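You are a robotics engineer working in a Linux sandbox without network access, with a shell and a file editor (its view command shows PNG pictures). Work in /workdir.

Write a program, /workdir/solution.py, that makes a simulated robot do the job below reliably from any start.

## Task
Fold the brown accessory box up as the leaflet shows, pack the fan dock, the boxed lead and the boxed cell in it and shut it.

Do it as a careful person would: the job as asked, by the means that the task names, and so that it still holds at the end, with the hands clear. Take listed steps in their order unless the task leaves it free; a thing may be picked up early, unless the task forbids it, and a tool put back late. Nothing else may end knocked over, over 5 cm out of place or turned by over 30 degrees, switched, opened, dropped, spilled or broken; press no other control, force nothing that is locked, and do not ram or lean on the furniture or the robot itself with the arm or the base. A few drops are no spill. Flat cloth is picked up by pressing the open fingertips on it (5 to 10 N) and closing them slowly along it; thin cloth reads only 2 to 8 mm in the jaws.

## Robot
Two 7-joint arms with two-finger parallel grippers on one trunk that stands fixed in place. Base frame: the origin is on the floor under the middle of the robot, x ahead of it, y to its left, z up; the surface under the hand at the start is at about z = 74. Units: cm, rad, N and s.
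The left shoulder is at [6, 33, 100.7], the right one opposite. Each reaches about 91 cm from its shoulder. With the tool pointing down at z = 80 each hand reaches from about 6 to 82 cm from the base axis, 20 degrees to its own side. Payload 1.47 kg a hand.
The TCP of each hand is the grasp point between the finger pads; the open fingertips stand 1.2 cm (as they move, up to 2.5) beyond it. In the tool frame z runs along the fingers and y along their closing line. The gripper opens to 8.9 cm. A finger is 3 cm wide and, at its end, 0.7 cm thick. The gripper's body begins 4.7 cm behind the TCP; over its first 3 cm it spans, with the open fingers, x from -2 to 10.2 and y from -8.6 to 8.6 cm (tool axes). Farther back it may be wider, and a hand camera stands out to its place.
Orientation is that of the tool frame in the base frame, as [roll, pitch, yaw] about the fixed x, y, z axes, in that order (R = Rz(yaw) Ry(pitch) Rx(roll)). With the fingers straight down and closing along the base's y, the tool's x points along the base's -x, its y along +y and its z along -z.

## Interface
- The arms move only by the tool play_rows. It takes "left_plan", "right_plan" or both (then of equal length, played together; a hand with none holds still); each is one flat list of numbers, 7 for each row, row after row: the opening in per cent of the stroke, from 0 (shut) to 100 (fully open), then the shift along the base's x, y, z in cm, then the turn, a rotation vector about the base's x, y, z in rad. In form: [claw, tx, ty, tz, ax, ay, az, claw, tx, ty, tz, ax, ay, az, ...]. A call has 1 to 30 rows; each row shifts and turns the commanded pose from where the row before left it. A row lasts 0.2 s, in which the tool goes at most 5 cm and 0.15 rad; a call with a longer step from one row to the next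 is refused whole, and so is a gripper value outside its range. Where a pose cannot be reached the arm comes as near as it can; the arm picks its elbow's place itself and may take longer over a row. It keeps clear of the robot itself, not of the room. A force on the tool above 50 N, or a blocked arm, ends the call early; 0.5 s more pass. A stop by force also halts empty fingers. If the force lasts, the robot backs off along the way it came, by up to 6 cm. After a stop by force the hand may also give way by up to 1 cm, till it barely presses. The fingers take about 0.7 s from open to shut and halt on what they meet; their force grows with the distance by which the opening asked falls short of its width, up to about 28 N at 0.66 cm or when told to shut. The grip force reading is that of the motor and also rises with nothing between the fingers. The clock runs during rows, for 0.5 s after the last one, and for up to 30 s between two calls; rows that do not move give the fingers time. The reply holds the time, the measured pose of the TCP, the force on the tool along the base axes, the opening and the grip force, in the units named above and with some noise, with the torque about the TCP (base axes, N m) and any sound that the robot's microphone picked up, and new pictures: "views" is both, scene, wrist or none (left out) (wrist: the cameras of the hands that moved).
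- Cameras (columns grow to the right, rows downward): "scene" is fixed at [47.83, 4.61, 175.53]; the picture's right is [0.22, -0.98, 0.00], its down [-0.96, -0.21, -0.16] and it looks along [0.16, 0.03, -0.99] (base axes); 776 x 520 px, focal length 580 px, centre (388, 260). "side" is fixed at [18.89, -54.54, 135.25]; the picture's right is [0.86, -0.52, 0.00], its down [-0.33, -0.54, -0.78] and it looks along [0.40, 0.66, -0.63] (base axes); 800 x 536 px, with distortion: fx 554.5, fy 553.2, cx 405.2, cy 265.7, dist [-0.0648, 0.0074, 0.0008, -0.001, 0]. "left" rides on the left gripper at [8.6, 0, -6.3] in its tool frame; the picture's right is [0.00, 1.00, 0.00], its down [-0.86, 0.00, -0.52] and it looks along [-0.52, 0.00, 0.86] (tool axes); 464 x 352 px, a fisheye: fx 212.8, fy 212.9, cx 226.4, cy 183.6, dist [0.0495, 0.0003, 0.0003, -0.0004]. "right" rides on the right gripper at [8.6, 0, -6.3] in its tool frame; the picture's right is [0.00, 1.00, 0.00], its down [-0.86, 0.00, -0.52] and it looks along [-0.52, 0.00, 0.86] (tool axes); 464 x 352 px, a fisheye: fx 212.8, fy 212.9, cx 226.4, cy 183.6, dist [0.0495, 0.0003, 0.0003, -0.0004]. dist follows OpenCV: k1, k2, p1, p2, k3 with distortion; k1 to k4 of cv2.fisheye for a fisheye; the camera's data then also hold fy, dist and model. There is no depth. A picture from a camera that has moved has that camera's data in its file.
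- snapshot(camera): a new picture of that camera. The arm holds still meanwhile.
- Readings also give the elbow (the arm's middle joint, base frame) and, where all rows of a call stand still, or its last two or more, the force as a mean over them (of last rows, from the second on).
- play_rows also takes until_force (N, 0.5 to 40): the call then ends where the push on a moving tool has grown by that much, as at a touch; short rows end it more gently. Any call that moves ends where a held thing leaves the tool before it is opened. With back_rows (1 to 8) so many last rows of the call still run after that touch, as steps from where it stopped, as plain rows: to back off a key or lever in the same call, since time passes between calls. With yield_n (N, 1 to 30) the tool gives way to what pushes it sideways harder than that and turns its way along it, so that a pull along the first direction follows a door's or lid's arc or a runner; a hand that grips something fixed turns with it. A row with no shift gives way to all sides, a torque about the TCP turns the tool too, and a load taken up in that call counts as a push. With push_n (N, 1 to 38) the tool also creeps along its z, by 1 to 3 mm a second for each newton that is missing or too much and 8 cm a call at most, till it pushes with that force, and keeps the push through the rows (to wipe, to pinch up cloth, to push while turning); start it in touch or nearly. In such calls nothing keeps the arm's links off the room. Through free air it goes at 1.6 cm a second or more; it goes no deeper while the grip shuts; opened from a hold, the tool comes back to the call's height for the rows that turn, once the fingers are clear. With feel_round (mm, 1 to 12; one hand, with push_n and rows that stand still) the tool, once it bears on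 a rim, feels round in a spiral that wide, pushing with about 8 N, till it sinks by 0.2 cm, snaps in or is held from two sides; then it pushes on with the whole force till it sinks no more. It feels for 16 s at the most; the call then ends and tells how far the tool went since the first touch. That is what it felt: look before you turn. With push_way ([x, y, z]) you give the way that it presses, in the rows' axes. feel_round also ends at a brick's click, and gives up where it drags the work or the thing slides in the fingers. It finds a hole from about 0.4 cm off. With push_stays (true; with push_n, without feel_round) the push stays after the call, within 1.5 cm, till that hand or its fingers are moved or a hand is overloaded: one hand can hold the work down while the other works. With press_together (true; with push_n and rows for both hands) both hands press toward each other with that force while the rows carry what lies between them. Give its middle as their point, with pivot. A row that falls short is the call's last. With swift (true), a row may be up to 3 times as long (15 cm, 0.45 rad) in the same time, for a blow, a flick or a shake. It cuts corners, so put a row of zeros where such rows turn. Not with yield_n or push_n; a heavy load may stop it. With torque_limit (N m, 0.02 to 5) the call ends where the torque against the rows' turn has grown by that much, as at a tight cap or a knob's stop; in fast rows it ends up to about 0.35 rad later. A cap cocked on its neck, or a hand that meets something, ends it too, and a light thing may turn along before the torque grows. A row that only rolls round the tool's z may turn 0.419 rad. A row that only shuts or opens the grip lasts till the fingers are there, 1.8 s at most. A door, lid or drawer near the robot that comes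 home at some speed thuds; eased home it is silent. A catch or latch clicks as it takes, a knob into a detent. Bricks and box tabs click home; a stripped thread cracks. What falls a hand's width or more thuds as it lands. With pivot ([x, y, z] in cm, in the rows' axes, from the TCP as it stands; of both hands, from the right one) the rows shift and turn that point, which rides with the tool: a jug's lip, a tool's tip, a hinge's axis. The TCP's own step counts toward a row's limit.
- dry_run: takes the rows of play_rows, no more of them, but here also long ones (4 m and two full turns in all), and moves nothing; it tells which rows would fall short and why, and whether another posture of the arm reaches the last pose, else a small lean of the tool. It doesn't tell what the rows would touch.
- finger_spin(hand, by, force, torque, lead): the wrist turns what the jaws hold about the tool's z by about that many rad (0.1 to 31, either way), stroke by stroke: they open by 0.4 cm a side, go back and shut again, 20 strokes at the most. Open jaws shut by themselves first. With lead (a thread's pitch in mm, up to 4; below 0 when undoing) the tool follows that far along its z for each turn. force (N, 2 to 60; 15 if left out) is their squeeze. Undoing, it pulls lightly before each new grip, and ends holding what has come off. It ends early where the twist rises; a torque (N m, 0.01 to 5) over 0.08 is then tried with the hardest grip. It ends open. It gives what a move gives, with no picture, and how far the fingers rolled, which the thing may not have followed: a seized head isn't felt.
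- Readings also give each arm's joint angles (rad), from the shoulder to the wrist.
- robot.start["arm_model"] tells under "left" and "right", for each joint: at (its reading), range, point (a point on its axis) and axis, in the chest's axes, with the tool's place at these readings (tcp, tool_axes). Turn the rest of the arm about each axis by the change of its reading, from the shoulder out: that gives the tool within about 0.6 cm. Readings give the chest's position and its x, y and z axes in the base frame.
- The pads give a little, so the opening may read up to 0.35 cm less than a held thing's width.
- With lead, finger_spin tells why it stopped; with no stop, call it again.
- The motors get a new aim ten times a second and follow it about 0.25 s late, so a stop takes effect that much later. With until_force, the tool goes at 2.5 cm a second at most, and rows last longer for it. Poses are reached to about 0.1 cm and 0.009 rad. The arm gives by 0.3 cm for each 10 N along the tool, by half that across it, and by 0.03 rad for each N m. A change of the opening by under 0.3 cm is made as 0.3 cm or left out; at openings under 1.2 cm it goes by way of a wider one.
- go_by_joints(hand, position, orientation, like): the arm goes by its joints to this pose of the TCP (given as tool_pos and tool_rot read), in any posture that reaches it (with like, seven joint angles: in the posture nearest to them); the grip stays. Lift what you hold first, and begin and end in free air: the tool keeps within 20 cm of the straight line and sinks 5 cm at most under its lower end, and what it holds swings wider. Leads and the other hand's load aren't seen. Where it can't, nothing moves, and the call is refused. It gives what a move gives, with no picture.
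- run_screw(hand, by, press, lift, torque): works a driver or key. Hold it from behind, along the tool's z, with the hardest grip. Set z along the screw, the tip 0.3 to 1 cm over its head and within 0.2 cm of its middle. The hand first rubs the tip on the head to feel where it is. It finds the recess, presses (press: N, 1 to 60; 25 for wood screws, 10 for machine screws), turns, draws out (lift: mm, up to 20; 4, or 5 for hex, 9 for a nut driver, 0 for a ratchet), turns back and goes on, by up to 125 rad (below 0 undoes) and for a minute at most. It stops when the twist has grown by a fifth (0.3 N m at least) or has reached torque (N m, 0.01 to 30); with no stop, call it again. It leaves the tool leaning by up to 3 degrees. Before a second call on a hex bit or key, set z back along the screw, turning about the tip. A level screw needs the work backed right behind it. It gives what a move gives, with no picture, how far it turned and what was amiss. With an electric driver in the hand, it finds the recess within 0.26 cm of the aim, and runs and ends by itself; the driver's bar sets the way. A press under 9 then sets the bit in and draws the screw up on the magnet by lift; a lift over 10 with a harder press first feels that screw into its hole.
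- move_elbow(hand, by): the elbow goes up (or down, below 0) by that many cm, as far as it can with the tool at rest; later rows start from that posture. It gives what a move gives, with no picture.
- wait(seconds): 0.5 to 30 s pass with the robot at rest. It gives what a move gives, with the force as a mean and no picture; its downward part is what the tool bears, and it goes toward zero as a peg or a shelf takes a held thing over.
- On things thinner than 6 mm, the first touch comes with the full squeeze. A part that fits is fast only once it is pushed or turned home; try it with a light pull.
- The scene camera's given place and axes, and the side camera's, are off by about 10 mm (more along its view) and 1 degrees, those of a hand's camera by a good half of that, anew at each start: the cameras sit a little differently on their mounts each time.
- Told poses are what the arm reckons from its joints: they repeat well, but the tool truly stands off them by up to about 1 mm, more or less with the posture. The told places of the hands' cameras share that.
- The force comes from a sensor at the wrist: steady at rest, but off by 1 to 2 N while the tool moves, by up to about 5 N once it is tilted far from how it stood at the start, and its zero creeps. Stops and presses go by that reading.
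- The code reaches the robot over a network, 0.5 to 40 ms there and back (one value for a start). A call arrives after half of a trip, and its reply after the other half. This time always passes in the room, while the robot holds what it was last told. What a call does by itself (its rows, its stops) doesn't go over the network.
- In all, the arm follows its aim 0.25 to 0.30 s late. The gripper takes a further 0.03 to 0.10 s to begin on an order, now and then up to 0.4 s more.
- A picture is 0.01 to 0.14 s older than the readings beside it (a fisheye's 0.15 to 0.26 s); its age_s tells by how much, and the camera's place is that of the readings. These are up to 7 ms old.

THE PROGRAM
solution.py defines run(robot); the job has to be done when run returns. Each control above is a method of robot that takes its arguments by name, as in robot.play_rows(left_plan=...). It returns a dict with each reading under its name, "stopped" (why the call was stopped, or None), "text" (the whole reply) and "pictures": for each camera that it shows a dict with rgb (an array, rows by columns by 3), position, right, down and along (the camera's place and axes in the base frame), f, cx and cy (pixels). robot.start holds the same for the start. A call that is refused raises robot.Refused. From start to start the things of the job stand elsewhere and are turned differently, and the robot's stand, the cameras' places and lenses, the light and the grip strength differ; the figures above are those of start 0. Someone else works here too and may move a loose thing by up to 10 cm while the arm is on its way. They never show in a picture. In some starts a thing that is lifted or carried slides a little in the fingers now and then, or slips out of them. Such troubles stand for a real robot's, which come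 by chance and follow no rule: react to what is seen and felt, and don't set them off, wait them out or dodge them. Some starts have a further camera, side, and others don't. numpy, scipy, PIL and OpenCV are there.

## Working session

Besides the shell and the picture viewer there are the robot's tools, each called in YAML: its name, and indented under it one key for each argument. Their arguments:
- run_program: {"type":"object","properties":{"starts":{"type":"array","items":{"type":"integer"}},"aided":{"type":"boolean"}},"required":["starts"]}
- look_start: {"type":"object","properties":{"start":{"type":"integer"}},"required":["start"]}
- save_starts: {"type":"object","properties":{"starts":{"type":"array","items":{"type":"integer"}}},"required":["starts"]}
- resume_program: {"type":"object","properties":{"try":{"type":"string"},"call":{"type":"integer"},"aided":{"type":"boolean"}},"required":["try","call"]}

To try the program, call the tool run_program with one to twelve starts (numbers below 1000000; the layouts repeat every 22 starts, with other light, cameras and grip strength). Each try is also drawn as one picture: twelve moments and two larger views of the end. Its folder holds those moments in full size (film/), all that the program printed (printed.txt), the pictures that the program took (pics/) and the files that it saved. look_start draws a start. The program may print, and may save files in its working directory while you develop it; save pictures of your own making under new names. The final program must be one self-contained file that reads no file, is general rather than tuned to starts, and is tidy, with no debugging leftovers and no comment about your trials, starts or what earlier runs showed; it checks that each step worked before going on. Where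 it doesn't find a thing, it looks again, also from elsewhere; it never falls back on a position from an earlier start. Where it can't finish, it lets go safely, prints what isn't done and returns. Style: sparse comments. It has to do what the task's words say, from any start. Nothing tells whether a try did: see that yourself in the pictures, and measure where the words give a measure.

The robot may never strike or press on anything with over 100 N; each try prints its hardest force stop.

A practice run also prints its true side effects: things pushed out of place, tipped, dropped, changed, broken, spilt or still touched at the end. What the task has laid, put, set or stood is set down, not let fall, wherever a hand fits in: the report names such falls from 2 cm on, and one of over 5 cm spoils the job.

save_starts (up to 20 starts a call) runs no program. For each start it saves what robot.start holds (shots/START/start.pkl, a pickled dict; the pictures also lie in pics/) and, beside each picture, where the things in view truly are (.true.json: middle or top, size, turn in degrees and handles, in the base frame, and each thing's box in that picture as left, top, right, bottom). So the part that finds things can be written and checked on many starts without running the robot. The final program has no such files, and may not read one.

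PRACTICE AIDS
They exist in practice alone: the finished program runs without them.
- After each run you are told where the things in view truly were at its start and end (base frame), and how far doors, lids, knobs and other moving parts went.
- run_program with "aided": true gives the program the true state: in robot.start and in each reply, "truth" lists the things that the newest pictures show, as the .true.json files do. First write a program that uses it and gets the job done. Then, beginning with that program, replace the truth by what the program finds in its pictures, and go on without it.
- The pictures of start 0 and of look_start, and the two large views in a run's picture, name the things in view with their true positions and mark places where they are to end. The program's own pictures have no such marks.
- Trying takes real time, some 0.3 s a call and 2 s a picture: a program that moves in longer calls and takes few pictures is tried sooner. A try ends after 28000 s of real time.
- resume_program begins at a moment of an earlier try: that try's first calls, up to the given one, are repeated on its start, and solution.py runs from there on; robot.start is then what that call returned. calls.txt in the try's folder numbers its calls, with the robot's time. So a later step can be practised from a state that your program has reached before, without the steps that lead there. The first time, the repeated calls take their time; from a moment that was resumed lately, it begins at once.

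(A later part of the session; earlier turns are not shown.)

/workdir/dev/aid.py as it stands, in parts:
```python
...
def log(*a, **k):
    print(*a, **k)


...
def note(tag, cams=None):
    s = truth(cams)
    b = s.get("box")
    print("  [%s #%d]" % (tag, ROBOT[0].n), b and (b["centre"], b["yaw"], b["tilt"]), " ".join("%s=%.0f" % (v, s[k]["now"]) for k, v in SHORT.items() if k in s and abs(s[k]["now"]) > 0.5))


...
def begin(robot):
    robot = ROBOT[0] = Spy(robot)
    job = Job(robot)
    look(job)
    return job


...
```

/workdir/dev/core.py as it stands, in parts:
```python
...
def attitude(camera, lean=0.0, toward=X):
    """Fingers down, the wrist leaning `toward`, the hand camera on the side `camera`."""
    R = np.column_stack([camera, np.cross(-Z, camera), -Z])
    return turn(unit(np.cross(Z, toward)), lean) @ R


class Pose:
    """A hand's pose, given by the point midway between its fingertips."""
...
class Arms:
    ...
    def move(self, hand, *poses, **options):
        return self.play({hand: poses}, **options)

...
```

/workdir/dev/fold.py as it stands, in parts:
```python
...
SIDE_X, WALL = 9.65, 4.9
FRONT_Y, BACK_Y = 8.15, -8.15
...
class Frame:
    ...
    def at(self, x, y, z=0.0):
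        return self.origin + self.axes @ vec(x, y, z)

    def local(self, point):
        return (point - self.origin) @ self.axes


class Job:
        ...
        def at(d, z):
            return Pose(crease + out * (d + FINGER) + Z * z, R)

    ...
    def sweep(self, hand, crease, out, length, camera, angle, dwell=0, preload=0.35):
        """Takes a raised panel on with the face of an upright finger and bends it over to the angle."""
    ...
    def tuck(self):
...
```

```bash
cd /workdir && ls dev runs && cat dev/core.py
```

```text
dev:
aid.py
core.py
e1.py
e2.py
e3.py
e4.py
e5.py
e6.py
e7.py
fold.py
lib0.py
m1.py
m2.py
m3.py
mk.sh
mont.py
ortho.py

runs:
003_start13
004_start13
005_start12
006_start12
007_start12
008_start12
009_start12
010_start12
011_start12
012_start12
013_start12
014_start6
015_start6
016_start6
017_start20
017_start7
018_start20
019_start15
020_start15
021_start15
022_start15
023_start15
024_start15
025_start15
026_start15
027_start15
028_start15
029_start15
030_start15
031_start15
032_start15
033_start15
import re

import numpy as np
from scipy.spatial.transform import Rotation

HANDS = ("left", "right")
STROKE = 8.87
FINGER = 0.7
X, Y, Z = np.eye(3)


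class Failed(Exception):
    pass


def vec(*v):
    return np.array(v, float)


def unit(v):
    return v / np.linalg.norm(v)


def turn(axis, degrees):
    return Rotation.from_rotvec(np.radians(degrees) * np.asarray(axis, float)).as_matrix()


def rotvec(R):
    return Rotation.from_matrix(R).as_rotvec()


def sin(degrees):
    return np.sin(np.radians(degrees))


def cos(degrees):
    return np.cos(np.radians(degrees))


def tip_reach(width):
    """How far the fingertips stand beyond the TCP at this opening."""
    return np.sqrt(5.5 ** 2 - (width / 2 - 0.89) ** 2) - 2.99


def attitude(camera, lean=0.0, toward=X):
    """Fingers down, the wrist leaning `toward`, the hand camera on the side `camera`."""
    R = np.column_stack([camera, np.cross(-Z, camera), -Z])
    return turn(unit(np.cross(Z, toward)), lean) @ R


class Pose:
    """A hand's pose, given by the point midway between its fingertips."""

    def __init__(self, tip, R, width=0.0):
        self.tip, self.R, self.width = np.array(tip, float), R, width

    @property
    def tcp(self):
        return self.tip - self.R[:, 2] * tip_reach(self.width)

    def shifted(self, by):
        return Pose(self.tip + by, self.R, self.width)

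    def opened(self, width):
        return Pose(self.tip, self.R, width)


class Chain:
    """Kinematics of one arm."""

    def __init__(self, model, chest):
        self.at, self.range = np.array(model["at"]), np.array(model["range"])
        self.points = np.array(model["point"]) + chest
        self.axes = np.array([unit(np.array(a)) for a in model["axis"]])
        self.tcp = np.array(model["tcp"]) + chest
        self.R = Rotation.from_matrix(np.array(model["tool_axes"]).T).as_matrix()

    def forward(self, q):
        R, t, points, axes = np.eye(3), np.zeros(3), [], []
        steps = Rotation.from_rotvec(self.axes * (q - self.at)[:, None]).as_matrix()
        for point, axis, step in zip(self.points, self.axes, steps):
            points.append(R @ point + t)
            axes.append(R @ axis)
            t, R = t + R @ (point - step @ point), R @ step
        return R @ self.tcp + t, R @ self.R, np.array(points), np.array(axes)

    def solve(self, pose):
        """Joint angles with the elbow up and out, or None if out of reach."""
        q, free = vec(0.4, 0.3, 0.15, 1.6, 0, 1.2, 0), [0, 1, 3, 4, 5, 6]
        for _ in range(80):
            p, R, points, axes = self.forward(q)
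            miss = np.r_[pose.tcp - p, 30 * rotvec(pose.R @ R.T)]
            if np.linalg.norm(miss) < 0.05:
                q[6] = (q[6] + np.pi) % (2 * np.pi) - np.pi
                return q
            J = np.vstack([np.cross(axes, p - points).T, 30 * axes.T])[:, free]
            step = np.linalg.solve(J.T @ J + np.eye(6), J.T @ miss)
            q[free] += step * min(1, 0.5 / np.abs(step).max())
        return None


class Arms:
    """Plays poses on the robot and keeps track of what was commanded."""

    def __init__(self, robot):
        self.robot, self.reply = robot, robot.start
        chest = np.array(robot.start["chest position"])
        self.chain = {h: Chain(robot.start["arm_model"][h], chest) for h in HANDS}
        self.aim = {}
        for h in HANDS:
            self.aim[h] = self.pose(h, self.width(h) if self.width(h) > 0.2 else 0.0)

    def width(self, hand):
        return min(STROKE, max(0.0, self.reply[hand + "_grip_width"]))

    def force(self, hand):
        return np.array(self.reply[hand + "_contact_force"])

    def joints(self, hand):
        return np.array(self.reply[hand + "_joint angles"])

    def pose(self, hand, width=None):
        """The measured pose."""
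        width = self.aim[hand].width if width is None else width
        R = Rotation.from_euler("xyz", self.reply[hand + "_tool_rot"]).as_matrix()
        return Pose(self.reply[hand + "_tool_pos"] + R[:, 2] * tip_reach(width), R, width)

    def rows(self, hand, poses, step, swing):
        last, out = self.aim[hand], []
        for pose in poses:
            spin = rotvec(pose.R @ last.R.T)
            way = max(np.linalg.norm(pose.tip - last.tip), np.linalg.norm(pose.tcp - last.tcp))
            n = max(1, int(np.ceil(max(way / step, np.linalg.norm(spin) / swing) - 1e-6)))
            for k in np.arange(1, n + 1) / n:
                R = Rotation.from_rotvec(spin * k).as_matrix() @ last.R
                out.append(Pose(last.tip + k * (pose.tip - last.tip), R, last.width + k * (pose.width - last.width)))
            last = pose
        return out

    def play(self, paths, step=3.5, swing=0.14, carrying=False, **options):
        """Runs each hand through its poses; False if the robot stopped on the way."""
        rows = {h: self.rows(h, path, step, swing) for h, path in paths.items()}
        first, count = 0, max(len(r) for r in rows.values())
        while first < count:
            plans = {h + "_plan": [] for h in rows}
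            for h, r in rows.items():
                for i in range(first, min(count, first + 30)):
                    pose, last = r[min(i, len(r) - 1)], self.aim[h]
                    row = [min(100, 100 * pose.width / STROKE), *(pose.tcp - last.tcp), *rotvec(pose.R @ last.R.T)]
                    plans[h + "_plan"] += [float(v) for v in row]
                    self.aim[h] = pose
            self.reply = self.robot.play_rows(**plans, **options)
            stopped = self.reply["stopped"]
            if stopped or "push_n" in options:
                for h in rows:
                    self.aim[h] = self.pose(h)
            if not stopped:
                first += 30
                continue
            released = re.search(r"row (\d+).*left the tool", stopped)
            if carrying or not released:
                return False
            done = min(first + int(released[1]), count - 1)
            rest = {h: r[min(done, len(r) - 1):] for h, r in rows.items()}
            return self.play(rest, step, swing, **options)
        return True

    def move(self, hand, *poses, **options):
        return self.play({hand: poses}, **options)

    def shift(self, hand, by, **options):
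        return self.move(hand, self.aim[hand].shifted(by), **options)

    def grip(self, hand, width):
        aim = self.aim[hand]
        pose = Pose(aim.tcp + aim.R[:, 2] * tip_reach(width), aim.R, width)
        self.move(hand, pose, pose)

    def swing_to(self, hand, pose):
        """Goes to a pose in free air, ending in the preferred posture."""
        q = self.chain[hand].solve(pose)
        if q is None:
            raise Failed("a place is out of the %s hand's reach" % hand)
        if abs(pose.width - self.aim[hand].width) > 0.05:
            self.grip(hand, pose.width)
        self.reply = self.robot.go_by_joints(
            hand=hand, position=pose.tcp.tolist(),
            orientation=Rotation.from_matrix(pose.R).as_euler("xyz").tolist(), like=q.tolist())
        self.aim[hand] = self.pose(hand)
```

```bash
cd /workdir && cat dev/fold.py && cat dev/aid.py && cat dev/mk.sh dev/m1.py dev/m2.py dev/mont.py
```

```text
CARD = 0.3
SIDE_X, WALL = 9.65, 4.9
FRONT_Y, BACK_Y = 8.15, -8.15
EAR_Y, EAR = 7.75, 5.5
ROLL_TOP, INNER = 0.72, 4.6
LID, FLAP = 15.3, 4.0
WING_X, WING = 9.2, 3.8


class Frame:
    """The box's axes: y toward the front wall, x across it away from the robot, z = 0 on the table."""

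    def __init__(self, origin, heading):
        self.origin, self.heading = np.array(origin, float), heading
        self.y = vec(cos(heading), sin(heading), 0)
        self.x = np.cross(self.y, Z) * (1 if self.y[1] >= 0 else -1)
        self.axes = np.column_stack([self.x, self.y, Z])

    def at(self, x, y, z=0.0):
        return self.origin + self.axes @ vec(x, y, z)

    def local(self, point):
        return (point - self.origin) @ self.axes


class Job:
    def __init__(self, robot):
        self.arms = Arms(robot)
        self.table = 74.0

    def set_box(self, box):
        self.box = box
        self.front, self.back = HANDS if box.y[1] >= 0 else HANDS[::-1]

    def outward(self, hand):
        return self.box.y if hand == self.front else -self.box.y

    def rise(self, hand, height=15.0):
        aim = self.arms.aim[hand]
        if aim.tip[2] < self.table + height - 0.5:
            self.arms.shift(hand, Z * (self.table + height - aim.tip[2]))

    def travel(self, hand, pose, height=15.0):
        """Goes over everything to a point straight above the pose."""
        self.rise(hand, height)
        self.arms.swing_to(hand, pose.shifted(Z * max(0, self.table + height - pose.tip[2])))

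    def park(self, hand):
        spot = self.box.at(-4, 0, 20) + 26 * self.outward(hand)
        self.travel(hand, Pose(spot, attitude(self.outward(hand))))

    def hold(self, hand, x, y, force=30.0, lean=20.0):
        """Presses the card onto the table and stays there."""
        out = self.outward(hand)
        pose = Pose(self.box.at(x, y, CARD + 1.5 * sin(lean) + 0.3), attitude(out, lean, out))
        if np.linalg.norm(rotvec(pose.R @ self.arms.aim[hand].R.T)) < 0.2 and self.arms.aim[hand].tip[2] < self.table + 2:
            self.arms.move(hand, self.arms.aim[hand].shifted(1.5 * Z), pose.shifted(Z), pose, step=2)
        else:
            self.travel(hand, pose)
            self.arms.move(hand, pose.shifted(Z), pose)
        self.arms.move(hand, *[pose] * 6, push_n=force, push_stays=True, push_way=[0, 0, -1])

    def prise(self, hand, crease, out, length, camera, angle, preload=1.15):
        """Lifts a flat panel by the friction of a fingertip on its edge; returns where its crease was felt."""
        arms, R = self.arms, attitude(camera)

        def at(d, z):
            return Pose(crease + out * (d + FINGER) + Z * z, R)

        self.travel(hand, at(length + 1.0, 0.6))
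        arms.move(hand, at(length + 1.0, 0.6))
        arms.move(hand, at(length + 1.0, -0.5), step=0.12, until_force=4)
        floor = arms.pose(hand).tip[2] - crease[2]
        arms.move(hand, at(length + 0.9, floor - 0.2))
        d = length - 0.5
        for _ in range(5):
            arms.move(hand, at(d, floor - 0.2), step=0.35)
            felt = (arms.pose(hand).tip - crease) @ out - FINGER
            log("   push", round(d, 2), round(felt, 2), arms.force(hand))
            if felt - d > preload - 0.15:
                break
            d = felt - preload
        log("prise floor %.2f felt %.2f" % (floor, felt - length), arms.force(hand))
        crease = crease + out * (felt - length)
        path = []
        for a in np.arange(0.0, angle + 0.1, 12.5 / length):
            r = length - preload * (1 - 0.35 * sin(a))
            path.append(at(r * cos(a), floor + r * sin(a) + np.interp(a * length, [0, 30], [-0.15, 0.2]) * cos(a)))
        arms.move(hand, *path)
        log(" top", arms.force(hand), self.box.local(arms.pose(hand).tip))
        loaded = np.linalg.norm(arms.force(hand)) > 2.5
        note("prised")
        arms.move(hand, at((length + 0.6) * cos(angle), (length + 0.6) * sin(angle)),
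                  at(length + 1.2, (length + 0.6) * sin(angle)), step=1.2)
        return crease, loaded

    def sweep(self, hand, crease, out, length, camera, angle, dwell=0, preload=0.35):
        """Takes a raised panel on with the face of an upright finger and bends it over to the angle."""
        arms, R = self.arms, attitude(camera)

        def at(d, z):
            return Pose(crease + out * (d + FINGER) + Z * z, R)

        arms.move(hand, at(length + 1.5, 0.15))
        path = []
        for a in np.arange(0.0, angle, 5.0).tolist() + [angle]:
            r = length - np.interp(a, [20, 60, 90], [preload, 0.35, 0.9])
            z = max(0.15, length * sin(a) - np.interp(a, [0, 60], [0.9 - preload, 0.9])) if a < 90 else r * sin(a)
            path.append(at(r * cos(a) + CARD / 2 * sin(a), z + CARD * max(0, -cos(a))))
        arms.move(hand, *path, step=0.45)
        if dwell:
            arms.robot.wait(seconds=dwell)
        log(" swept", arms.force(hand), end="")
        note("swept")
        if angle > 90:
            back = [at((length + 0.8) * cos(a), (length + 0.8) * sin(a)) for a in np.arange(min(angle, 140), 89, -12.0)]
        else:
            back = [at(length, path[-1].tip[2] - crease[2])]
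        arms.move(hand, *back, at(length + 1.5, length + 2), step=1.5)

    def raise_side(self, sign, dwell=0):
        self.hold(self.back, -3.0 * sign, -2.0)
        look(self)
        crease, out = self.box.at(sign * SIDE_X, 2.0), sign * self.box.x
        crease, ok = self.prise(self.front, crease, out, WALL, self.box.y, 55)
        note("released")
        self.sweep(self.front, crease, out, WALL, self.box.y, 142, dwell)
        note("side")

    def fold_ear(self, hand, sign, end, angle=145, dwell=3):
        """Turns an ear in about its upright crease."""
        box, arms = self.box, self.arms
        R = attitude(end * box.y)
        path = []
        for a in np.arange(0.0, angle + 0.1, 7.5).tolist() + [angle]:
            along = vec(-sign * sin(a), end * cos(a), 0)
            normal = vec(sign * cos(a), end * sin(a), 0)
            corner = vec(1.0 * np.sign(normal[0]), 1.5 * np.sign(normal[1]), 0) * np.minimum(1, 4 * abs(normal))
            p = vec(sign * SIDE_X, end * EAR_Y, 1.0) + 3.8 * along + CARD / 2 * normal + corner
            path.append(Pose(box.at(*p), R))
        start = path[0].shifted(3.0 * sign * box.x)
        self.travel(hand, start, 9.0)
        if not arms.move(hand, start, until_force=8):
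            raise Failed("no room beside an ear")
        arms.move(hand, *path, step=0.8)
        arms.robot.wait(seconds=dwell)
        log(" ear", arms.force(hand))
        note("ear held")
        arms.move(hand, *path[-2:4:-2], path[5].shifted(2 * end * box.y), path[5].shifted(2 * end * box.y + 7 * Z), step=2)
        note("ear")

    def roll_pose(self, s, z, lean, width, corner=0.0):
        """The inner finger's pad edge (corner = 0) or outer edge (1) at s inside the front crease and height z."""
        box = self.box
        across = -box.y * cos(lean) + Z * sin(lean)
        tip = box.at(0, FRONT_Y - s, z) - across * (width / 2 + corner * FINGER)
        return Pose(tip, attitude(box.x, lean, box.y), width)

    def roll_front(self):
        box, arms, hand, at = self.box, self.arms, self.front, self.roll_pose
        crease, ok = self.prise(hand, box.at(0, FRONT_Y + WALL), box.y, ROLL_TOP + INNER, box.x, 60)
        note("released")
        self.sweep(hand, crease, box.y, ROLL_TOP + INNER, box.x, 160, 8)
        note("creased")
        self.sweep(hand, crease - WALL * box.y, box.y, WALL + 0.3, box.x, 88, preload=0.9)
        note("front up")
        self.tuck()

    def tuck(self):
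        box, arms, hand, at = self.box, self.arms, self.front, self.roll_pose
        look(self)

        def backing(s, z, width):
            return at(s + width * cos(45), z + width * sin(45), 45, width)

        arms.move(hand, backing(-8, 6, 8), backing(-5.5, 2.6, 8))
        arms.move(hand, backing(-2.5, 2.6, 8), backing(-0.15, 2.6, 7), step=0.5)
        note("backed", ["right"])
        for s, z, lean in [(3.9, 6.2, 45), (4.1, 5.0, 33), (3.86, 3.7, 22), (3.2, 2.6, 10), (2.55, 2.0, 0), (1.74, 1.6, 0), (1.2, 1.5, 0)]:
            arms.move(hand, at(s, z, lean, (s + 0.15) / cos(lean)), step=0.4, swing=0.07)
            log(s, z, arms.width(hand), arms.force(hand), end="")
            note("roll", ["right"])
        arms.move(hand, at(0.55, 1.5, 0, 0.4), step=0.2)
        log("squeeze", arms.width(hand), arms.force(hand)); note("squeezed")
        arms.grip(hand, 3.0)
        note("opened")


np.set_printoptions(precision=2, suppress=True, linewidth=200)
TRUE = {}
SHORT = {"right side": "nS", "left side": "fS", "right front ear": "nFE", "left front ear": "fFE", "right back ear": "nBE", "left back ear": "fBE",
         "front wall": "FW", "wall top": "WT", "inner wall": "IW", "back wall": "BW", "lid": "LID", "lid flap": "FL", "right lid wing": "nW", "left lid wing": "fW"}
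ROBOT = [None]
CAMS = ["left", "right"]


def log(*a, **k):
    print(*a, **k)


def truth(cams=None):
    seen = {}
    for c in cams or CAMS:
        for t in ROBOT[0].snapshot(camera=c).get("truth") or []:
            seen[t["name"].replace("brown accessory box", "").strip() or "box"] = t
    TRUE.update(seen)
    return seen


def note(tag, cams=None):
    s = truth(cams)
    b = s.get("box")
    print("  [%s #%d]" % (tag, ROBOT[0].n), b and (b["centre"], b["yaw"], b["tilt"]), " ".join("%s=%.0f" % (v, s[k]["now"]) for k, v in SHORT.items() if k in s and abs(s[k]["now"]) > 0.5))


def look(job):
    s = truth()
    if "box" not in s:
        s = truth(["side", "scene"])
    b = s["box"]
    heading = b["yaw"] + 270.0
    if "right side" in s and "left side" in s:
        d = np.array(s["left side"]["pivot"]) - s["right side"]["pivot"]
        h = np.degrees(np.arctan2(d[1], d[0])) + 90
        heading += np.clip((h - heading + 180) % 360 - 180, -0.5, 0.5)
    job.set_box(Frame([b["centre"][0], b["centre"][1], 74.0], heading))


class Spy:
    def __init__(self, robot):
        self.r = robot
        self.n = 0
        self.start = robot.start
        self.Refused = robot.Refused
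        if "arm_model" not in self.start:
            self.start["arm_model"] = MODEL

    def __getattr__(self, name):
        def call(**kw):
            self.n += 1
            rep = getattr(self.r, name)(**kw)
            x = [l for l in rep["text"].split("\n") if not l.startswith(("left", "right", "chest", "t:", "stops so far")) and "as much as was asked" not in l]
            if x and name != "snapshot":
                print("NOTE", name, [l[:150] for l in x])
            return rep
        return call


def begin(robot):
    robot = ROBOT[0] = Spy(robot)
    job = Job(robot)
    look(job)
    return job


MODEL = {'left': {'at': [1.32732, -0.70721, -0.76376, 2.18533, -0.46653, 1.51704, -2.41554], 'range': [[-3.05433, 3.05433], [-2.02458, 2.05949], [-3.05433, 3.05433], [-0.05236, 3.15905], [-3.05433, 3.05433], [-1.65806, 3.10669], [-3.05433, 3.05433]], 'point': [[6.0, 33.0, 0.0], [6.0, 33.0, 0.0], [1.41, 51.48, 22.27], [5.63, 49.55, 24.74], [33.81, 29.21, 29.77], [33.81, 29.21, 29.77], [39.48, 24.17, 20.06]], 'axis': [[0.0, 0.0, -1.0], [0.9705, 0.2411, 0.0], [0.1567, -0.6306, -0.7602], [0.5742, 0.6844, -0.4493], [-0.7469, 0.6627, 0.0549], [0.6637, 0.748, -0.0002], [0.001, -0.0006, 1.0]], 'slides': [False, False, False, False, False, False, False], 'tcp': [39.47, 24.18, 5.08], 'tool_axes': [[-1.0, -0.0003, 0.001], [-0.0002, 1.0, 0.0006], [-0.001, 0.0006, -1.0]]}, 'right': {'at': [0.50615, -0.00646, 0.06842, 1.96262, 0.00017, 1.1849, -2.56651], 'range': [[-3.05433, 3.05433], [-2.02458, 2.05949], [-3.05433, 3.05433], [-0.05236, 3.15905], [-3.05433, 3.05433], [-1.65806, 3.10669], [-3.05433, 3.05433]], 'point': [[6.0, -33.0, 0.0], [6.0, -33.0, 0.0], [5.84, -33.09, 29.3], [10.24, -30.24, 29.33], [39.33, -11.41, 23.64], [39.33, -11.41, 23.64], [45.72, -7.28, 13.94]], 'axis':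 [[0.0, 0.0, 1.0], [-0.4848, 0.8746, 0.0], [-0.0056, -0.0031, 1.0], [-0.5434, 0.8395, -0.0004], [0.778, 0.5034, -0.376], [-0.5433, 0.8395, -0.0002], [0.0005, 0.0001, -1.0]], 'slides': [False, False, False, False, False, False, False], 'tcp': [45.73, -7.28, -1.04], 'tool_axes': [[-1.0, 0.0006, -0.0005], [0.0006, 1.0, 0.0001], [0.0005, 0.0001, -1.0]]}}
#!/bin/bash
cd /workdir; cat dev/core.py dev/fold.py dev/aid.py "$1" > solution.py; python3 -c "import ast;ast.parse(open('solution.py').read())"
def run(robot):
    j=begin(robot)
    j.park(j.front); j.park(j.back)
    j.raise_side(-1,10)
    j.raise_side(1,10)
    j.park(j.back); j.hold(j.front,0,2,15); look(j)
    j.fold_ear(j.back,1,-1); j.fold_ear(j.back,-1,-1)
    j.park(j.front); j.hold(j.back,0,-3.5); look(j)
    j.fold_ear(j.front,1,1); j.fold_ear(j.front,-1,1)
    note('ears',['side','scene','left','right'])
def run(robot):
    j=begin(robot)
    j.roll_front()
import sys,cv2,numpy as np
# usage: mont.py out cols scale files...  (file[:x0,y0,x1,y1])
out,cols,sc=sys.argv[1],int(sys.argv[2]),float(sys.argv[3])
ims=[]
for f in sys.argv[4:]:
    c=None
    if ':' in f: f,c=f.split(':'); c=list(map(int,c.split(',')))
    im=cv2.imread(f)
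    if c: im=im[c[1]:c[3],c[0]:c[2]]
    im=cv2.resize(im,None,fx=sc,fy=sc,interpolation=cv2.INTER_CUBIC if sc>1 else cv2.INTER_AREA)
    cv2.putText(im,f.split('/')[-1][:-4],(4,16),0,0.5,(0,255,255),1)
    ims.append(im)
h=max(i.shape[0] for i in ims); w=max(i.shape[1] for i in ims)
ims=[cv2.copyMakeBorder(i,0,h-i.shape[0],0,w-i.shape[1],0) for i in ims]
while len(ims)%cols: ims.append(ims[0]*0)
cv2.imwrite(out,np.vstack([np.hstack(ims[i:i+cols]) for i in range(0,len(ims),cols)]))
```

View /workdir/start0/pics/000_scene.png

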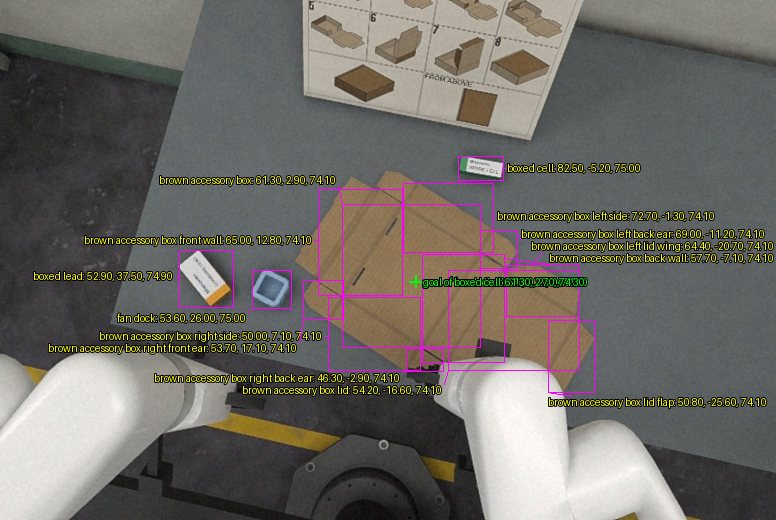

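```bash
cd /workdir && cat dev/m3.py; cat runs/032_start15/printed.txt; cat runs/033_start15/printed.txt; ls runs/033_start15 runs/033_start15/pics | head -60
```

```text
def run(robot):
    j=begin(robot); arms=j.arms
    arms.swing_to('left',Pose(vec(40,40,100),attitude(Y),8.8))
    for k,(dx,dh,f) in enumerate([(-4,0,8),(-6,0,15),(0,None,15)]):
        box=j.box
        hand=j.back
        R=attitude(-box.y)
        p=Pose(box.at(-2,-4,0.6),R,8.8)
        j.travel(hand,p,8); arms.move(hand,p)
        arms.move(hand,*[p]*6,push_n=f,push_way=[0,0,-1])
        p=arms.aim[hand]
        if dh is None: dh=(90-box.heading+180)%360-180
        q=Pose(p.tip+X*dx,turn(Z,dh)@p.R,p.width)
        arms.move(hand,q,step=0.5,swing=0.04,push_n=f,push_way=[0,0,-1])
        log(arms.force(hand),arms.pose(hand).tip-p.tip)
        j.rise(hand,12)
        look(j)
        log('drag',dx,dh,f,j.box.origin-box.origin,j.box.heading-box.heading)
20 [-5.1 18.2  8.1]  [s #5] ([51.3, 3.9, 74.1], -179.0, 0) nS=79 fS=80 nFE=80 fFE=81 nBE=80 fBE=79 WT=10 IW=19
30 [1.1 4.6 1.6]  [s #7] ([51.3, 3.9, 74.1], -179.0, 0) nS=79 fS=80 nFE=80 fFE=81 nBE=80 fBE=79 WT=21 IW=32
40 [1.  4.2 1.4]  [s #9] ([51.3, 3.9, 74.1], -179.0, 0) nS=79 fS=80 nFE=80 fFE=81 nBE=80 fBE=79 FW=2 WT=23 IW=34
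50 [0.9 3.8 1.2]  [s #11] ([51.3, 3.9, 74.1], -179.0, 0) nS=79 fS=80 nFE=80 fFE=81 nBE=80 fBE=79 FW=5 WT=25 IW=36
60 [1.2 3.8 1.3]  [s #13] ([51.3, 3.9, 74.1], -179.0, 0) nS=79 fS=80 nFE=80 fFE=81 nBE=80 fBE=79 FW=7 WT=27 IW=39
70 [1.  3.5 0.6]  [s #15] ([51.3, 3.9, 74.1], -179.0, 0) nS=79 fS=80 nFE=80 fFE=81 nBE=80 fBE=79 FW=10 WT=30 IW=42
80 [0.9 4.5 0.5]  [s #17] ([51.3, 3.9, 74.1], -179.0, 0) nS=79 fS=80 nFE=80 fFE=81 nBE=80 fBE=79 FW=14 WT=34 IW=43
90 [0.4 5.6 0.8]  [s #19] ([51.3, 3.9, 74.1], -179.0, 0) nS=79 fS=80 nFE=80 fFE=81 nBE=80 fBE=79 FW=16 WT=41 IW=43
100 [1.2 4.9 0.5]  [s #21] ([51.3, 3.9, 74.1], -179.0, 0) nS=79 fS=80 nFE=80 fFE=81 nBE=80 fBE=79 FW=16 WT=52 IW=44
110 [1.5 4.8 0.5]  [s #23] ([51.3, 3.9, 74.1], -179.0, 0) nS=79 fS=80 nFE=80 fFE=81 nBE=80 fBE=79 FW=17 WT=63 IW=44
120 [0.5 4.1 0.9]  [s #25] ([51.3, 3.9, 74.1], -179.0, 0) nS=79 fS=80 nFE=80 fFE=81 nBE=80 fBE=79 FW=17 WT=75 IW=44
130 [0.2 4.8 1.4]  [s #27] ([51.3, 3.9, 74.1], -179.0, 0) nS=79 fS=80 nFE=83 fFE=83 nBE=80 fBE=79 FW=12 WT=90 IW=41
140 [0.  4.3 1.8]  [s #29] ([51.3, 3.9, 74.1], -179.0, 0) nS=79 fS=80 nFE=86 fFE=86 nBE=80 fBE=79 FW=9 WT=101 IW=40
150 [0.2 3.2 1.9]  [s #31] ([51.3, 3.9, 74.1], -179.0, 0) nS=79 fS=80 nFE=90 fFE=90 nBE=80 fBE=79 FW=6 WT=113 IW=40
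160 [-0.1  3.3  3. ]  [s #33] ([51.3, 3.9, 74.1], -179.0, 0) nS=79 fS=80 nFE=94 fFE=94 nBE=80 fBE=79 FW=3 WT=122 IW=40
  [free #37] ([51.3, 3.9, 74.1], -179.0, 0) nS=79 fS=80 nFE=81 fFE=82 nBE=80 fBE=79 FW=4 WT=61 IW=23
   push 4.82 5.38 [-3.2  9.1  5.7]
   push 4.23 5.29 [-2.9 15.9  6.8]
prise floor 0.04 felt -0.03 [-2.9 15.9  6.8]
 top [-2.6  9.9  9.6] [ 0.16 16.57  4.31]
  [prised #12] ([51.3, 3.9, 74.1], -179.0, 0) nS=79 fS=80 nFE=81 fFE=81 nBE=80 fBE=79 WT=24 IW=37
  [released #15] ([51.3, 3.9, 74.1], -179.0, 0) nS=79 fS=80 nFE=80 fFE=81 nBE=80 fBE=79 WT=7 IW=13
 swept [1.2 1.6 1.9]  [swept #21] ([51.3, 3.9, 74.1], -179.0, 0) nS=79 fS=80 nFE=82 fFE=82 nBE=80 fBE=79 WT=22 IW=142
  [creased #24] ([51.3, 4.0, 74.1], -179.0, 0) nS=79 fS=80 nFE=81 fFE=82 nBE=80 fBE=79 WT=12 IW=84
 swept [-1.9  3.  13. ]  [swept #28] ([51.3, 3.9, 74.1], -179.0, 0) nS=79 fS=79 nFE=90 fFE=89 nBE=80 fBE=79 FW=89 WT=11 IW=86
  [front up #31] ([51.3, 4.0, 74.1], -179.0, 0) nS=80 fS=80 nFE=81 fFE=82 nBE=80 fBE=79 FW=42 WT=12 IW=85
  [backed #36] ([51.3, 4.0, 74.1], -179.0, 0) nS=78 fS=78 nFE=86 fFE=86 nBE=80 fBE=79 FW=78 WT=12 IW=83
3.9 6.2 5.8 [2.1 3.8 2.2]  [roll #38] ([51.3, 4.0, 74.1], -179.0, 0) nS=78 fS=78 nFE=87 fFE=87 nBE=80 fBE=79 FW=80 WT=11 IW=82
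4.1 5.0 5.18 [1.9 2.6 4.1]  [roll #40] ([51.4, 4.0, 74.1], -179.0, 0) nS=81 fS=80 nFE=94 fFE=93 nBE=80 fBE=79 FW=85 WT=9 IW=92
3.86 3.7 4.03 [1.2 3.3 2.6]  [roll #42] ([51.4, 4.0, 74.1], -179.0, 0) nS=82 fS=83 nFE=90 fFE=90 nBE=80 fBE=79 FW=89 WT=14 IW=106
3.2 2.6 3.53 [-1.1  2.2  8.1]  [roll #44] ([51.4, 4.0, 74.1], -179.0, 0) nS=84 fS=84 nFE=90 fFE=90 nBE=80 fBE=79 FW=89 WT=20 IW=111
2.55 2.0 2.99 [-2.2  1.8  9.6]  [roll #46] ([51.4, 4.0, 74.1], -179.0, 0) nS=85 fS=85 nFE=90 fFE=90 nBE=80 fBE=79 FW=89 WT=26 IW=116
1.74 1.6 2.63 [-2.3 -0.6 11.6]  [roll #48] ([51.4, 4.0, 74.1], -179.0, 0) nS=86 fS=86 nFE=90 fFE=90 nBE=80 fBE=79 FW=90 WT=29 IW=119
1.2 1.5 1.87 [-0.2 -0.3  5.7]  [roll #50] ([51.4, 4.0, 74.1], -179.0, 0) nS=87 fS=87 nFE=90 fFE=90 nBE=80 fBE=79 FW=90 WT=38 IW=124
squeeze 1.3 [0.9 0.5 3.2]
  [squeezed #53] ([51.4, 4.0, 74.1], -179.0, 0) nS=87 fS=87 nFE=90 fFE=90 nBE=80 fBE=79 FW=90 WT=49 IW=124
  [opened #56] ([51.4, 4.0, 74.1], -179.0, 0) nS=87 fS=87 nFE=90 fFE=90 nBE=80 fBE=79 FW=90 WT=37 IW=124
runs/033_start15:
calls.txt
film
film.png
pics
printed.txt
solution.py

runs/033_start15/pics:
148_right.json
148_right.png
149_left.json
149_left.png
150_right.json
150_right.png
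160_left.json
160_left.png
161_right.json
161_right.png
163_left.json
163_left.png
164_right.json
164_right.png
170_left.json
170_left.png
171_right.json
171_right.png
174_left.json
174_left.png
175_right.json
175_right.png
178_left.json
178_left.png
179_right.json
179_right.png
181_left.json
181_left.png
182_right.json
182_right.png
183_left.json
183_left.png
184_right.json
184_right.png
188_right.json
188_right.png
190_right.json
190_right.png
192_right.json
192_right.png
194_right.json
194_right.png
196_right.json
196_right.png
198_right.json
198_right.png
200_right.json
200_right.png
202_right.json
202_right.png
204_left.json
```

```bash
cd /workdir && python3 -c "
import json
d=json.load(open('shots/15/pics/000_scene.true.json'))
print(json.dumps(d)[:6000])
"; cat runs/023_start15/printed.txt | tail -30
```

```text
{"time_s": 0.0, "things": [{"name": "brown accessory box", "centre": [50.4, 3.4, 74.1], "size": [19.3, 16.3, 0.3], "yaw": -179.0, "tilt": 0, "foot_top_z": [74.0, 74.3], "box": [376, 174, 508, 305]}, {"name": "fan dock", "centre": [59.9, 38.9, 75.0], "size": [5.4, 5.4, 2.0], "yaw": -147.0, "tilt": 0, "foot_top_z": [74.0, 76.0], "box": [596, 143, 631, 176]}, {"name": "brown accessory box inside", "top": [50.4, 3.2, 74.3], "size": [16.6, 12.6], "yaw": -179.0}, {"name": "boxed lead", "centre": [33.5, 31.4, 74.9], "size": [9.0, 4.4, 1.9], "yaw": 109.0, "tilt": 0, "foot_top_z": [74.0, 75.9], "box": [472, 59, 515, 110]}, {"name": "boxed cell", "centre": [57.9, -45.1, 75.0], "size": [7.4, 2.6, 2.1], "yaw": -151.0, "tilt": 0, "foot_top_z": [74.0, 76.1], "box": [236, 426, 283, 457]}, {"name": "brown accessory box inner wall", "centre": [50.2, 19.5, 74.1], "handles": [[50.2, 21.1, 74.1]], "moves": "turns", "axis": [1.0, 0.01, 0.0], "pivot": [50.2, 17.1, 74.1], "now":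 -0.0, "shut_open": [90.0, 0.0], "box": [463, 144, 546, 229]}, {"name": "brown accessory box right lid wing", "centre": [39.6, -17.8, 74.1], "handles": [[38.2, -18.9, 74.1]], "moves": "turns", "axis": [-0.01, 1.0, 0.0], "pivot": [41.4, -17.5, 74.1], "now": 0.0, "shut_open": [90.0, 0.0], "box": [289, 244, 346, 295]}, {"name": "brown accessory box wall top", "centre": [50.3, 16.8, 74.1], "moves": "turns", "axis": [1.0, 0.01, 0.0], "pivot": [50.3, 16.4, 74.1], "now": -0.0, "shut_open": [90.0, 0.0], "box": [461, 158, 529, 231]}, {"name": "brown accessory box lid", "centre": [50.6, -17.4, 74.1], "moves": "turns", "axis": [-1.0, -0.01, 0.0], "pivot": [50.5, -9.7, 74.1], "now": 0.0, "shut_open": [90.0, 0.0], "box": [293, 250, 421, 376]}, {"name": "brown accessory box right back ear", "centre": [38.4, -7.3, 74.1], "handles": [[38.9, -9.4, 74.1]], "moves": "turns", "axis": [-1.0, -0.01, 0.0], "pivot": [38.3, -4.6, 74.1], "now": 0.0, "shut_open": [90.0, 0.0], "box": [359, 217, 375, 232]}, {"name": "brown accessory box back wall", "centre": [50.5, -7.3, 74.1], "moves": "turns", "axis": [-1.0, -0.01, 0.0], "pivot": [50.5, -4.8, 74.1], "now": -0.0, "shut_open": [90.0, 0.0], "box": [360, 227, 443, 323]}, {"name": "brown accessory box front wall", "centre": [50.3, 14.0, 74.1], "moves": "turns", "axis": [1.0, 0.01, 0.0], "pivot": [50.3, 11.5, 74.1], "now": -0.0, "shut_open": [90.0, 0.0], "box": [441, 158, 528, 249]}, {"name": "brown accessory box right front ear", "centre": [38.2, 14.0, 74.1], "handles": [[38.6, 16.3, 74.1]], "moves": "turns", "axis": [1.0, 0.01, 0.0], "pivot": [38.1, 11.1, 74.1], "now": -0.0, "shut_open": [90.0, 0.0], "box": [423, 142, 461, 174]}, {"name": "brown accessory box lid flap", "centre": [50.7, -27.0, 74.1], "handles": [[50.8, -28.3, 74.1]], "moves": "turns",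 "axis": [-1.0, -0.01, 0.0], "pivot": [50.7, -25.0, 74.1], "now": 0.0, "shut_open": [90.0, 0.0], "box": [282, 300, 355, 383]}, {"name": "brown accessory box left lid wing", "centre": [61.7, -17.5, 74.1], "handles": [[63.2, -18.7, 74.1]], "moves": "turns", "axis": [0.01, -1.0, 0.0], "pivot": [59.8, -17.3, 74.1], "now": 0.0, "shut_open": [90.0, 0.0], "box": [361, 323, 422, 385]}, {"name": "brown accessory box right side", "centre": [38.3, 3.2, 74.1], "moves": "turns", "axis": [-0.01, 1.0, 0.0], "pivot": [40.8, 3.3, 74.1], "now": 0.0, "shut_open": [90.0, 0.0], "box": [372, 157, 439, 226]}]}
   push 4.82 5.36 [-1.5  8.3  4.6]
   push 4.21 5.31 [-1.8 15.2  5.4]
prise floor 0.01 felt -0.01 [-1.8 15.2  5.4]
 top [-2.5  9.1 11.1] [ 0.12 15.96  4.79]
  [prised #12] ([51.3, 3.9, 74.1], -179.0, 0) nS=79 fS=80 nFE=81 fFE=81 nBE=80 fBE=79 WT=52 IW=15
  [released #15] ([51.3, 3.9, 74.1], -179.0, 0) nS=79 fS=80 nFE=80 fFE=81 nBE=80 fBE=79 WT=22 IW=1
up [2.5 2.6 1.8]
  [front up #21] ([51.3, 3.9, 74.1], -179.0, 0) nS=79 fS=80 nFE=80 fFE=81 nBE=80 fBE=79 FW=51 WT=52 IW=13
20 5.0 5.08 [1.6 2.3 1.1]  [roll #25] ([51.3, 3.9, 74.1], -179.0, 0) nS=78 fS=79 nFE=83 fFE=83 nBE=80 fBE=79 FW=65 WT=47 IW=11
40 5.0 5.08 [2.7 1.9 3. ]  [roll #29] ([51.3, 3.9, 74.1], -179.0, 0) nS=77 fS=79 nFE=86 fFE=86 nBE=80 fBE=79 FW=78 WT=48 IW=11
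60 5.0 5.11 [2.3 0.8 3. ]  [roll #33] ([51.3, 3.9, 74.1], -179.0, 0) nS=78 fS=79 nFE=93 fFE=92 nBE=80 fBE=79 FW=84 WT=51 IW=13
80 4.84 4.72 [1.6 0.3 5.5]  [roll #37] ([51.3, 3.9, 74.1], -179.0, 0) nS=81 fS=82 nFE=104 fFE=102 nBE=80 fBE=79 FW=92 WT=55 IW=15
100 4.56 4.68 [0.2 0.4 6.3]  [roll #41] ([51.3, 4.0, 74.1], -179.0, 0) nS=84 fS=84 nFE=105 fFE=103 nBE=80 fBE=79 FW=92 WT=57 IW=31
120 4.05 4.18 [-2.2  1.9  9.5]  [roll #45] ([51.3, 4.0, 74.1], -179.0, 0) nS=86 fS=85 nFE=101 fFE=99 nBE=80 fBE=79 FW=91 WT=45 IW=66
NOTE play_rows ['stopped in row 2 (left hand): the held thing left the tool; the commanded pose is now the measured one']
NOTE play_rows ['stopped in row 3 (left hand): the held thing left the tool; the commanded pose is now the measured one']
140 3.32 3.49 [2.  0.9 0.2]  [roll #49] ([51.3, 4.0, 74.1], -179.0, 0) nS=86 fS=86 nFE=91 fFE=91 nBE=80 fBE=79 FW=89 WT=54 IW=83
150 2.83 2.95 [-0.3 -0.2  3.9]  [roll #52] ([51.3, 4.0, 74.1], -179.0, 0) nS=86 fS=86 nFE=89 fFE=89 nBE=80 fBE=79 FW=88 WT=51 IW=88
160 2.27 2.41 [-1.4  2.7  7.3]  [roll #55] ([51.3, 4.0, 74.1], -179.0, 0) nS=86 fS=86 nFE=90 fFE=90 nBE=80 fBE=79 FW=89 WT=51 IW=104
170 1.66 1.76 [-1.2  2.2  6.5]  [roll #58] ([51.3, 4.0, 74.1], -179.0, 0) nS=87 fS=87 nFE=90 fFE=90 nBE=80 fBE=79 FW=89 WT=56 IW=110
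180 1.02 1.01 [-1.2  3.4  6.2]  [roll #61] ([51.3, 4.0, 74.1], -179.0, 0) nS=88 fS=88 nFE=90 fFE=90 nBE=80 fBE=79 FW=90 WT=58 IW=120
squeeze 0.94 [-1.4  3.3  5.9]
  [squeezed #64] ([51.3, 4.0, 74.1], -179.0, 0) nS=88 fS=88 nFE=90 fFE=90 nBE=80 fBE=79 FW=90 WT=60 IW=119
  [opened #67] ([51.3, 4.0, 74.1], -179.0, 0) nS=88 fS=88 nFE=90 fFE=90 nBE=80 fBE=79 FW=89 WT=51 IW=110
  [risen #70] ([51.4, 4.0, 74.1], -179.0, 0) nS=80 fS=81 nFE=81 fFE=82 nBE=80 fBE=79 FW=52 WT=34 IW=70
  [end #74] ([51.4, 4.0, 74.1], -179.0, 0) nS=80 fS=81 nFE=81 fFE=82 nBE=80 fBE=79 FW=52 WT=34 IW=70
```

```bash
cd /workdir && tail -8 runs/032_start15/calls.txt | cut -c1-200; cat > dev/m2.py <<'E'
def run(robot):
    j=begin(robot)
    box=j.box
    note('begin')
    hand=j.front
    log(box.local(j.arms.aim[hand].tip))
    j.arms.move(hand,Pose(box.at(0,FRONT_Y+WALL+2.5,8),attitude(box.x)))
    j.sweep(hand, box.at(0,FRONT_Y), box.y, WALL + 0.3, box.x, 88, preload=0.9)
    note("front up")
    j.tuck()
E
dev/mk.sh dev/m2.py
```

```text
166 233.9 s play_rows
167 234.0 s snapshot
168 235.0 s play_rows
169 235.0 s snapshot
170 236.1 s play_rows
171 237.1 s play_rows
172 237.1 s snapshot
173 237.1 s snapshot
```

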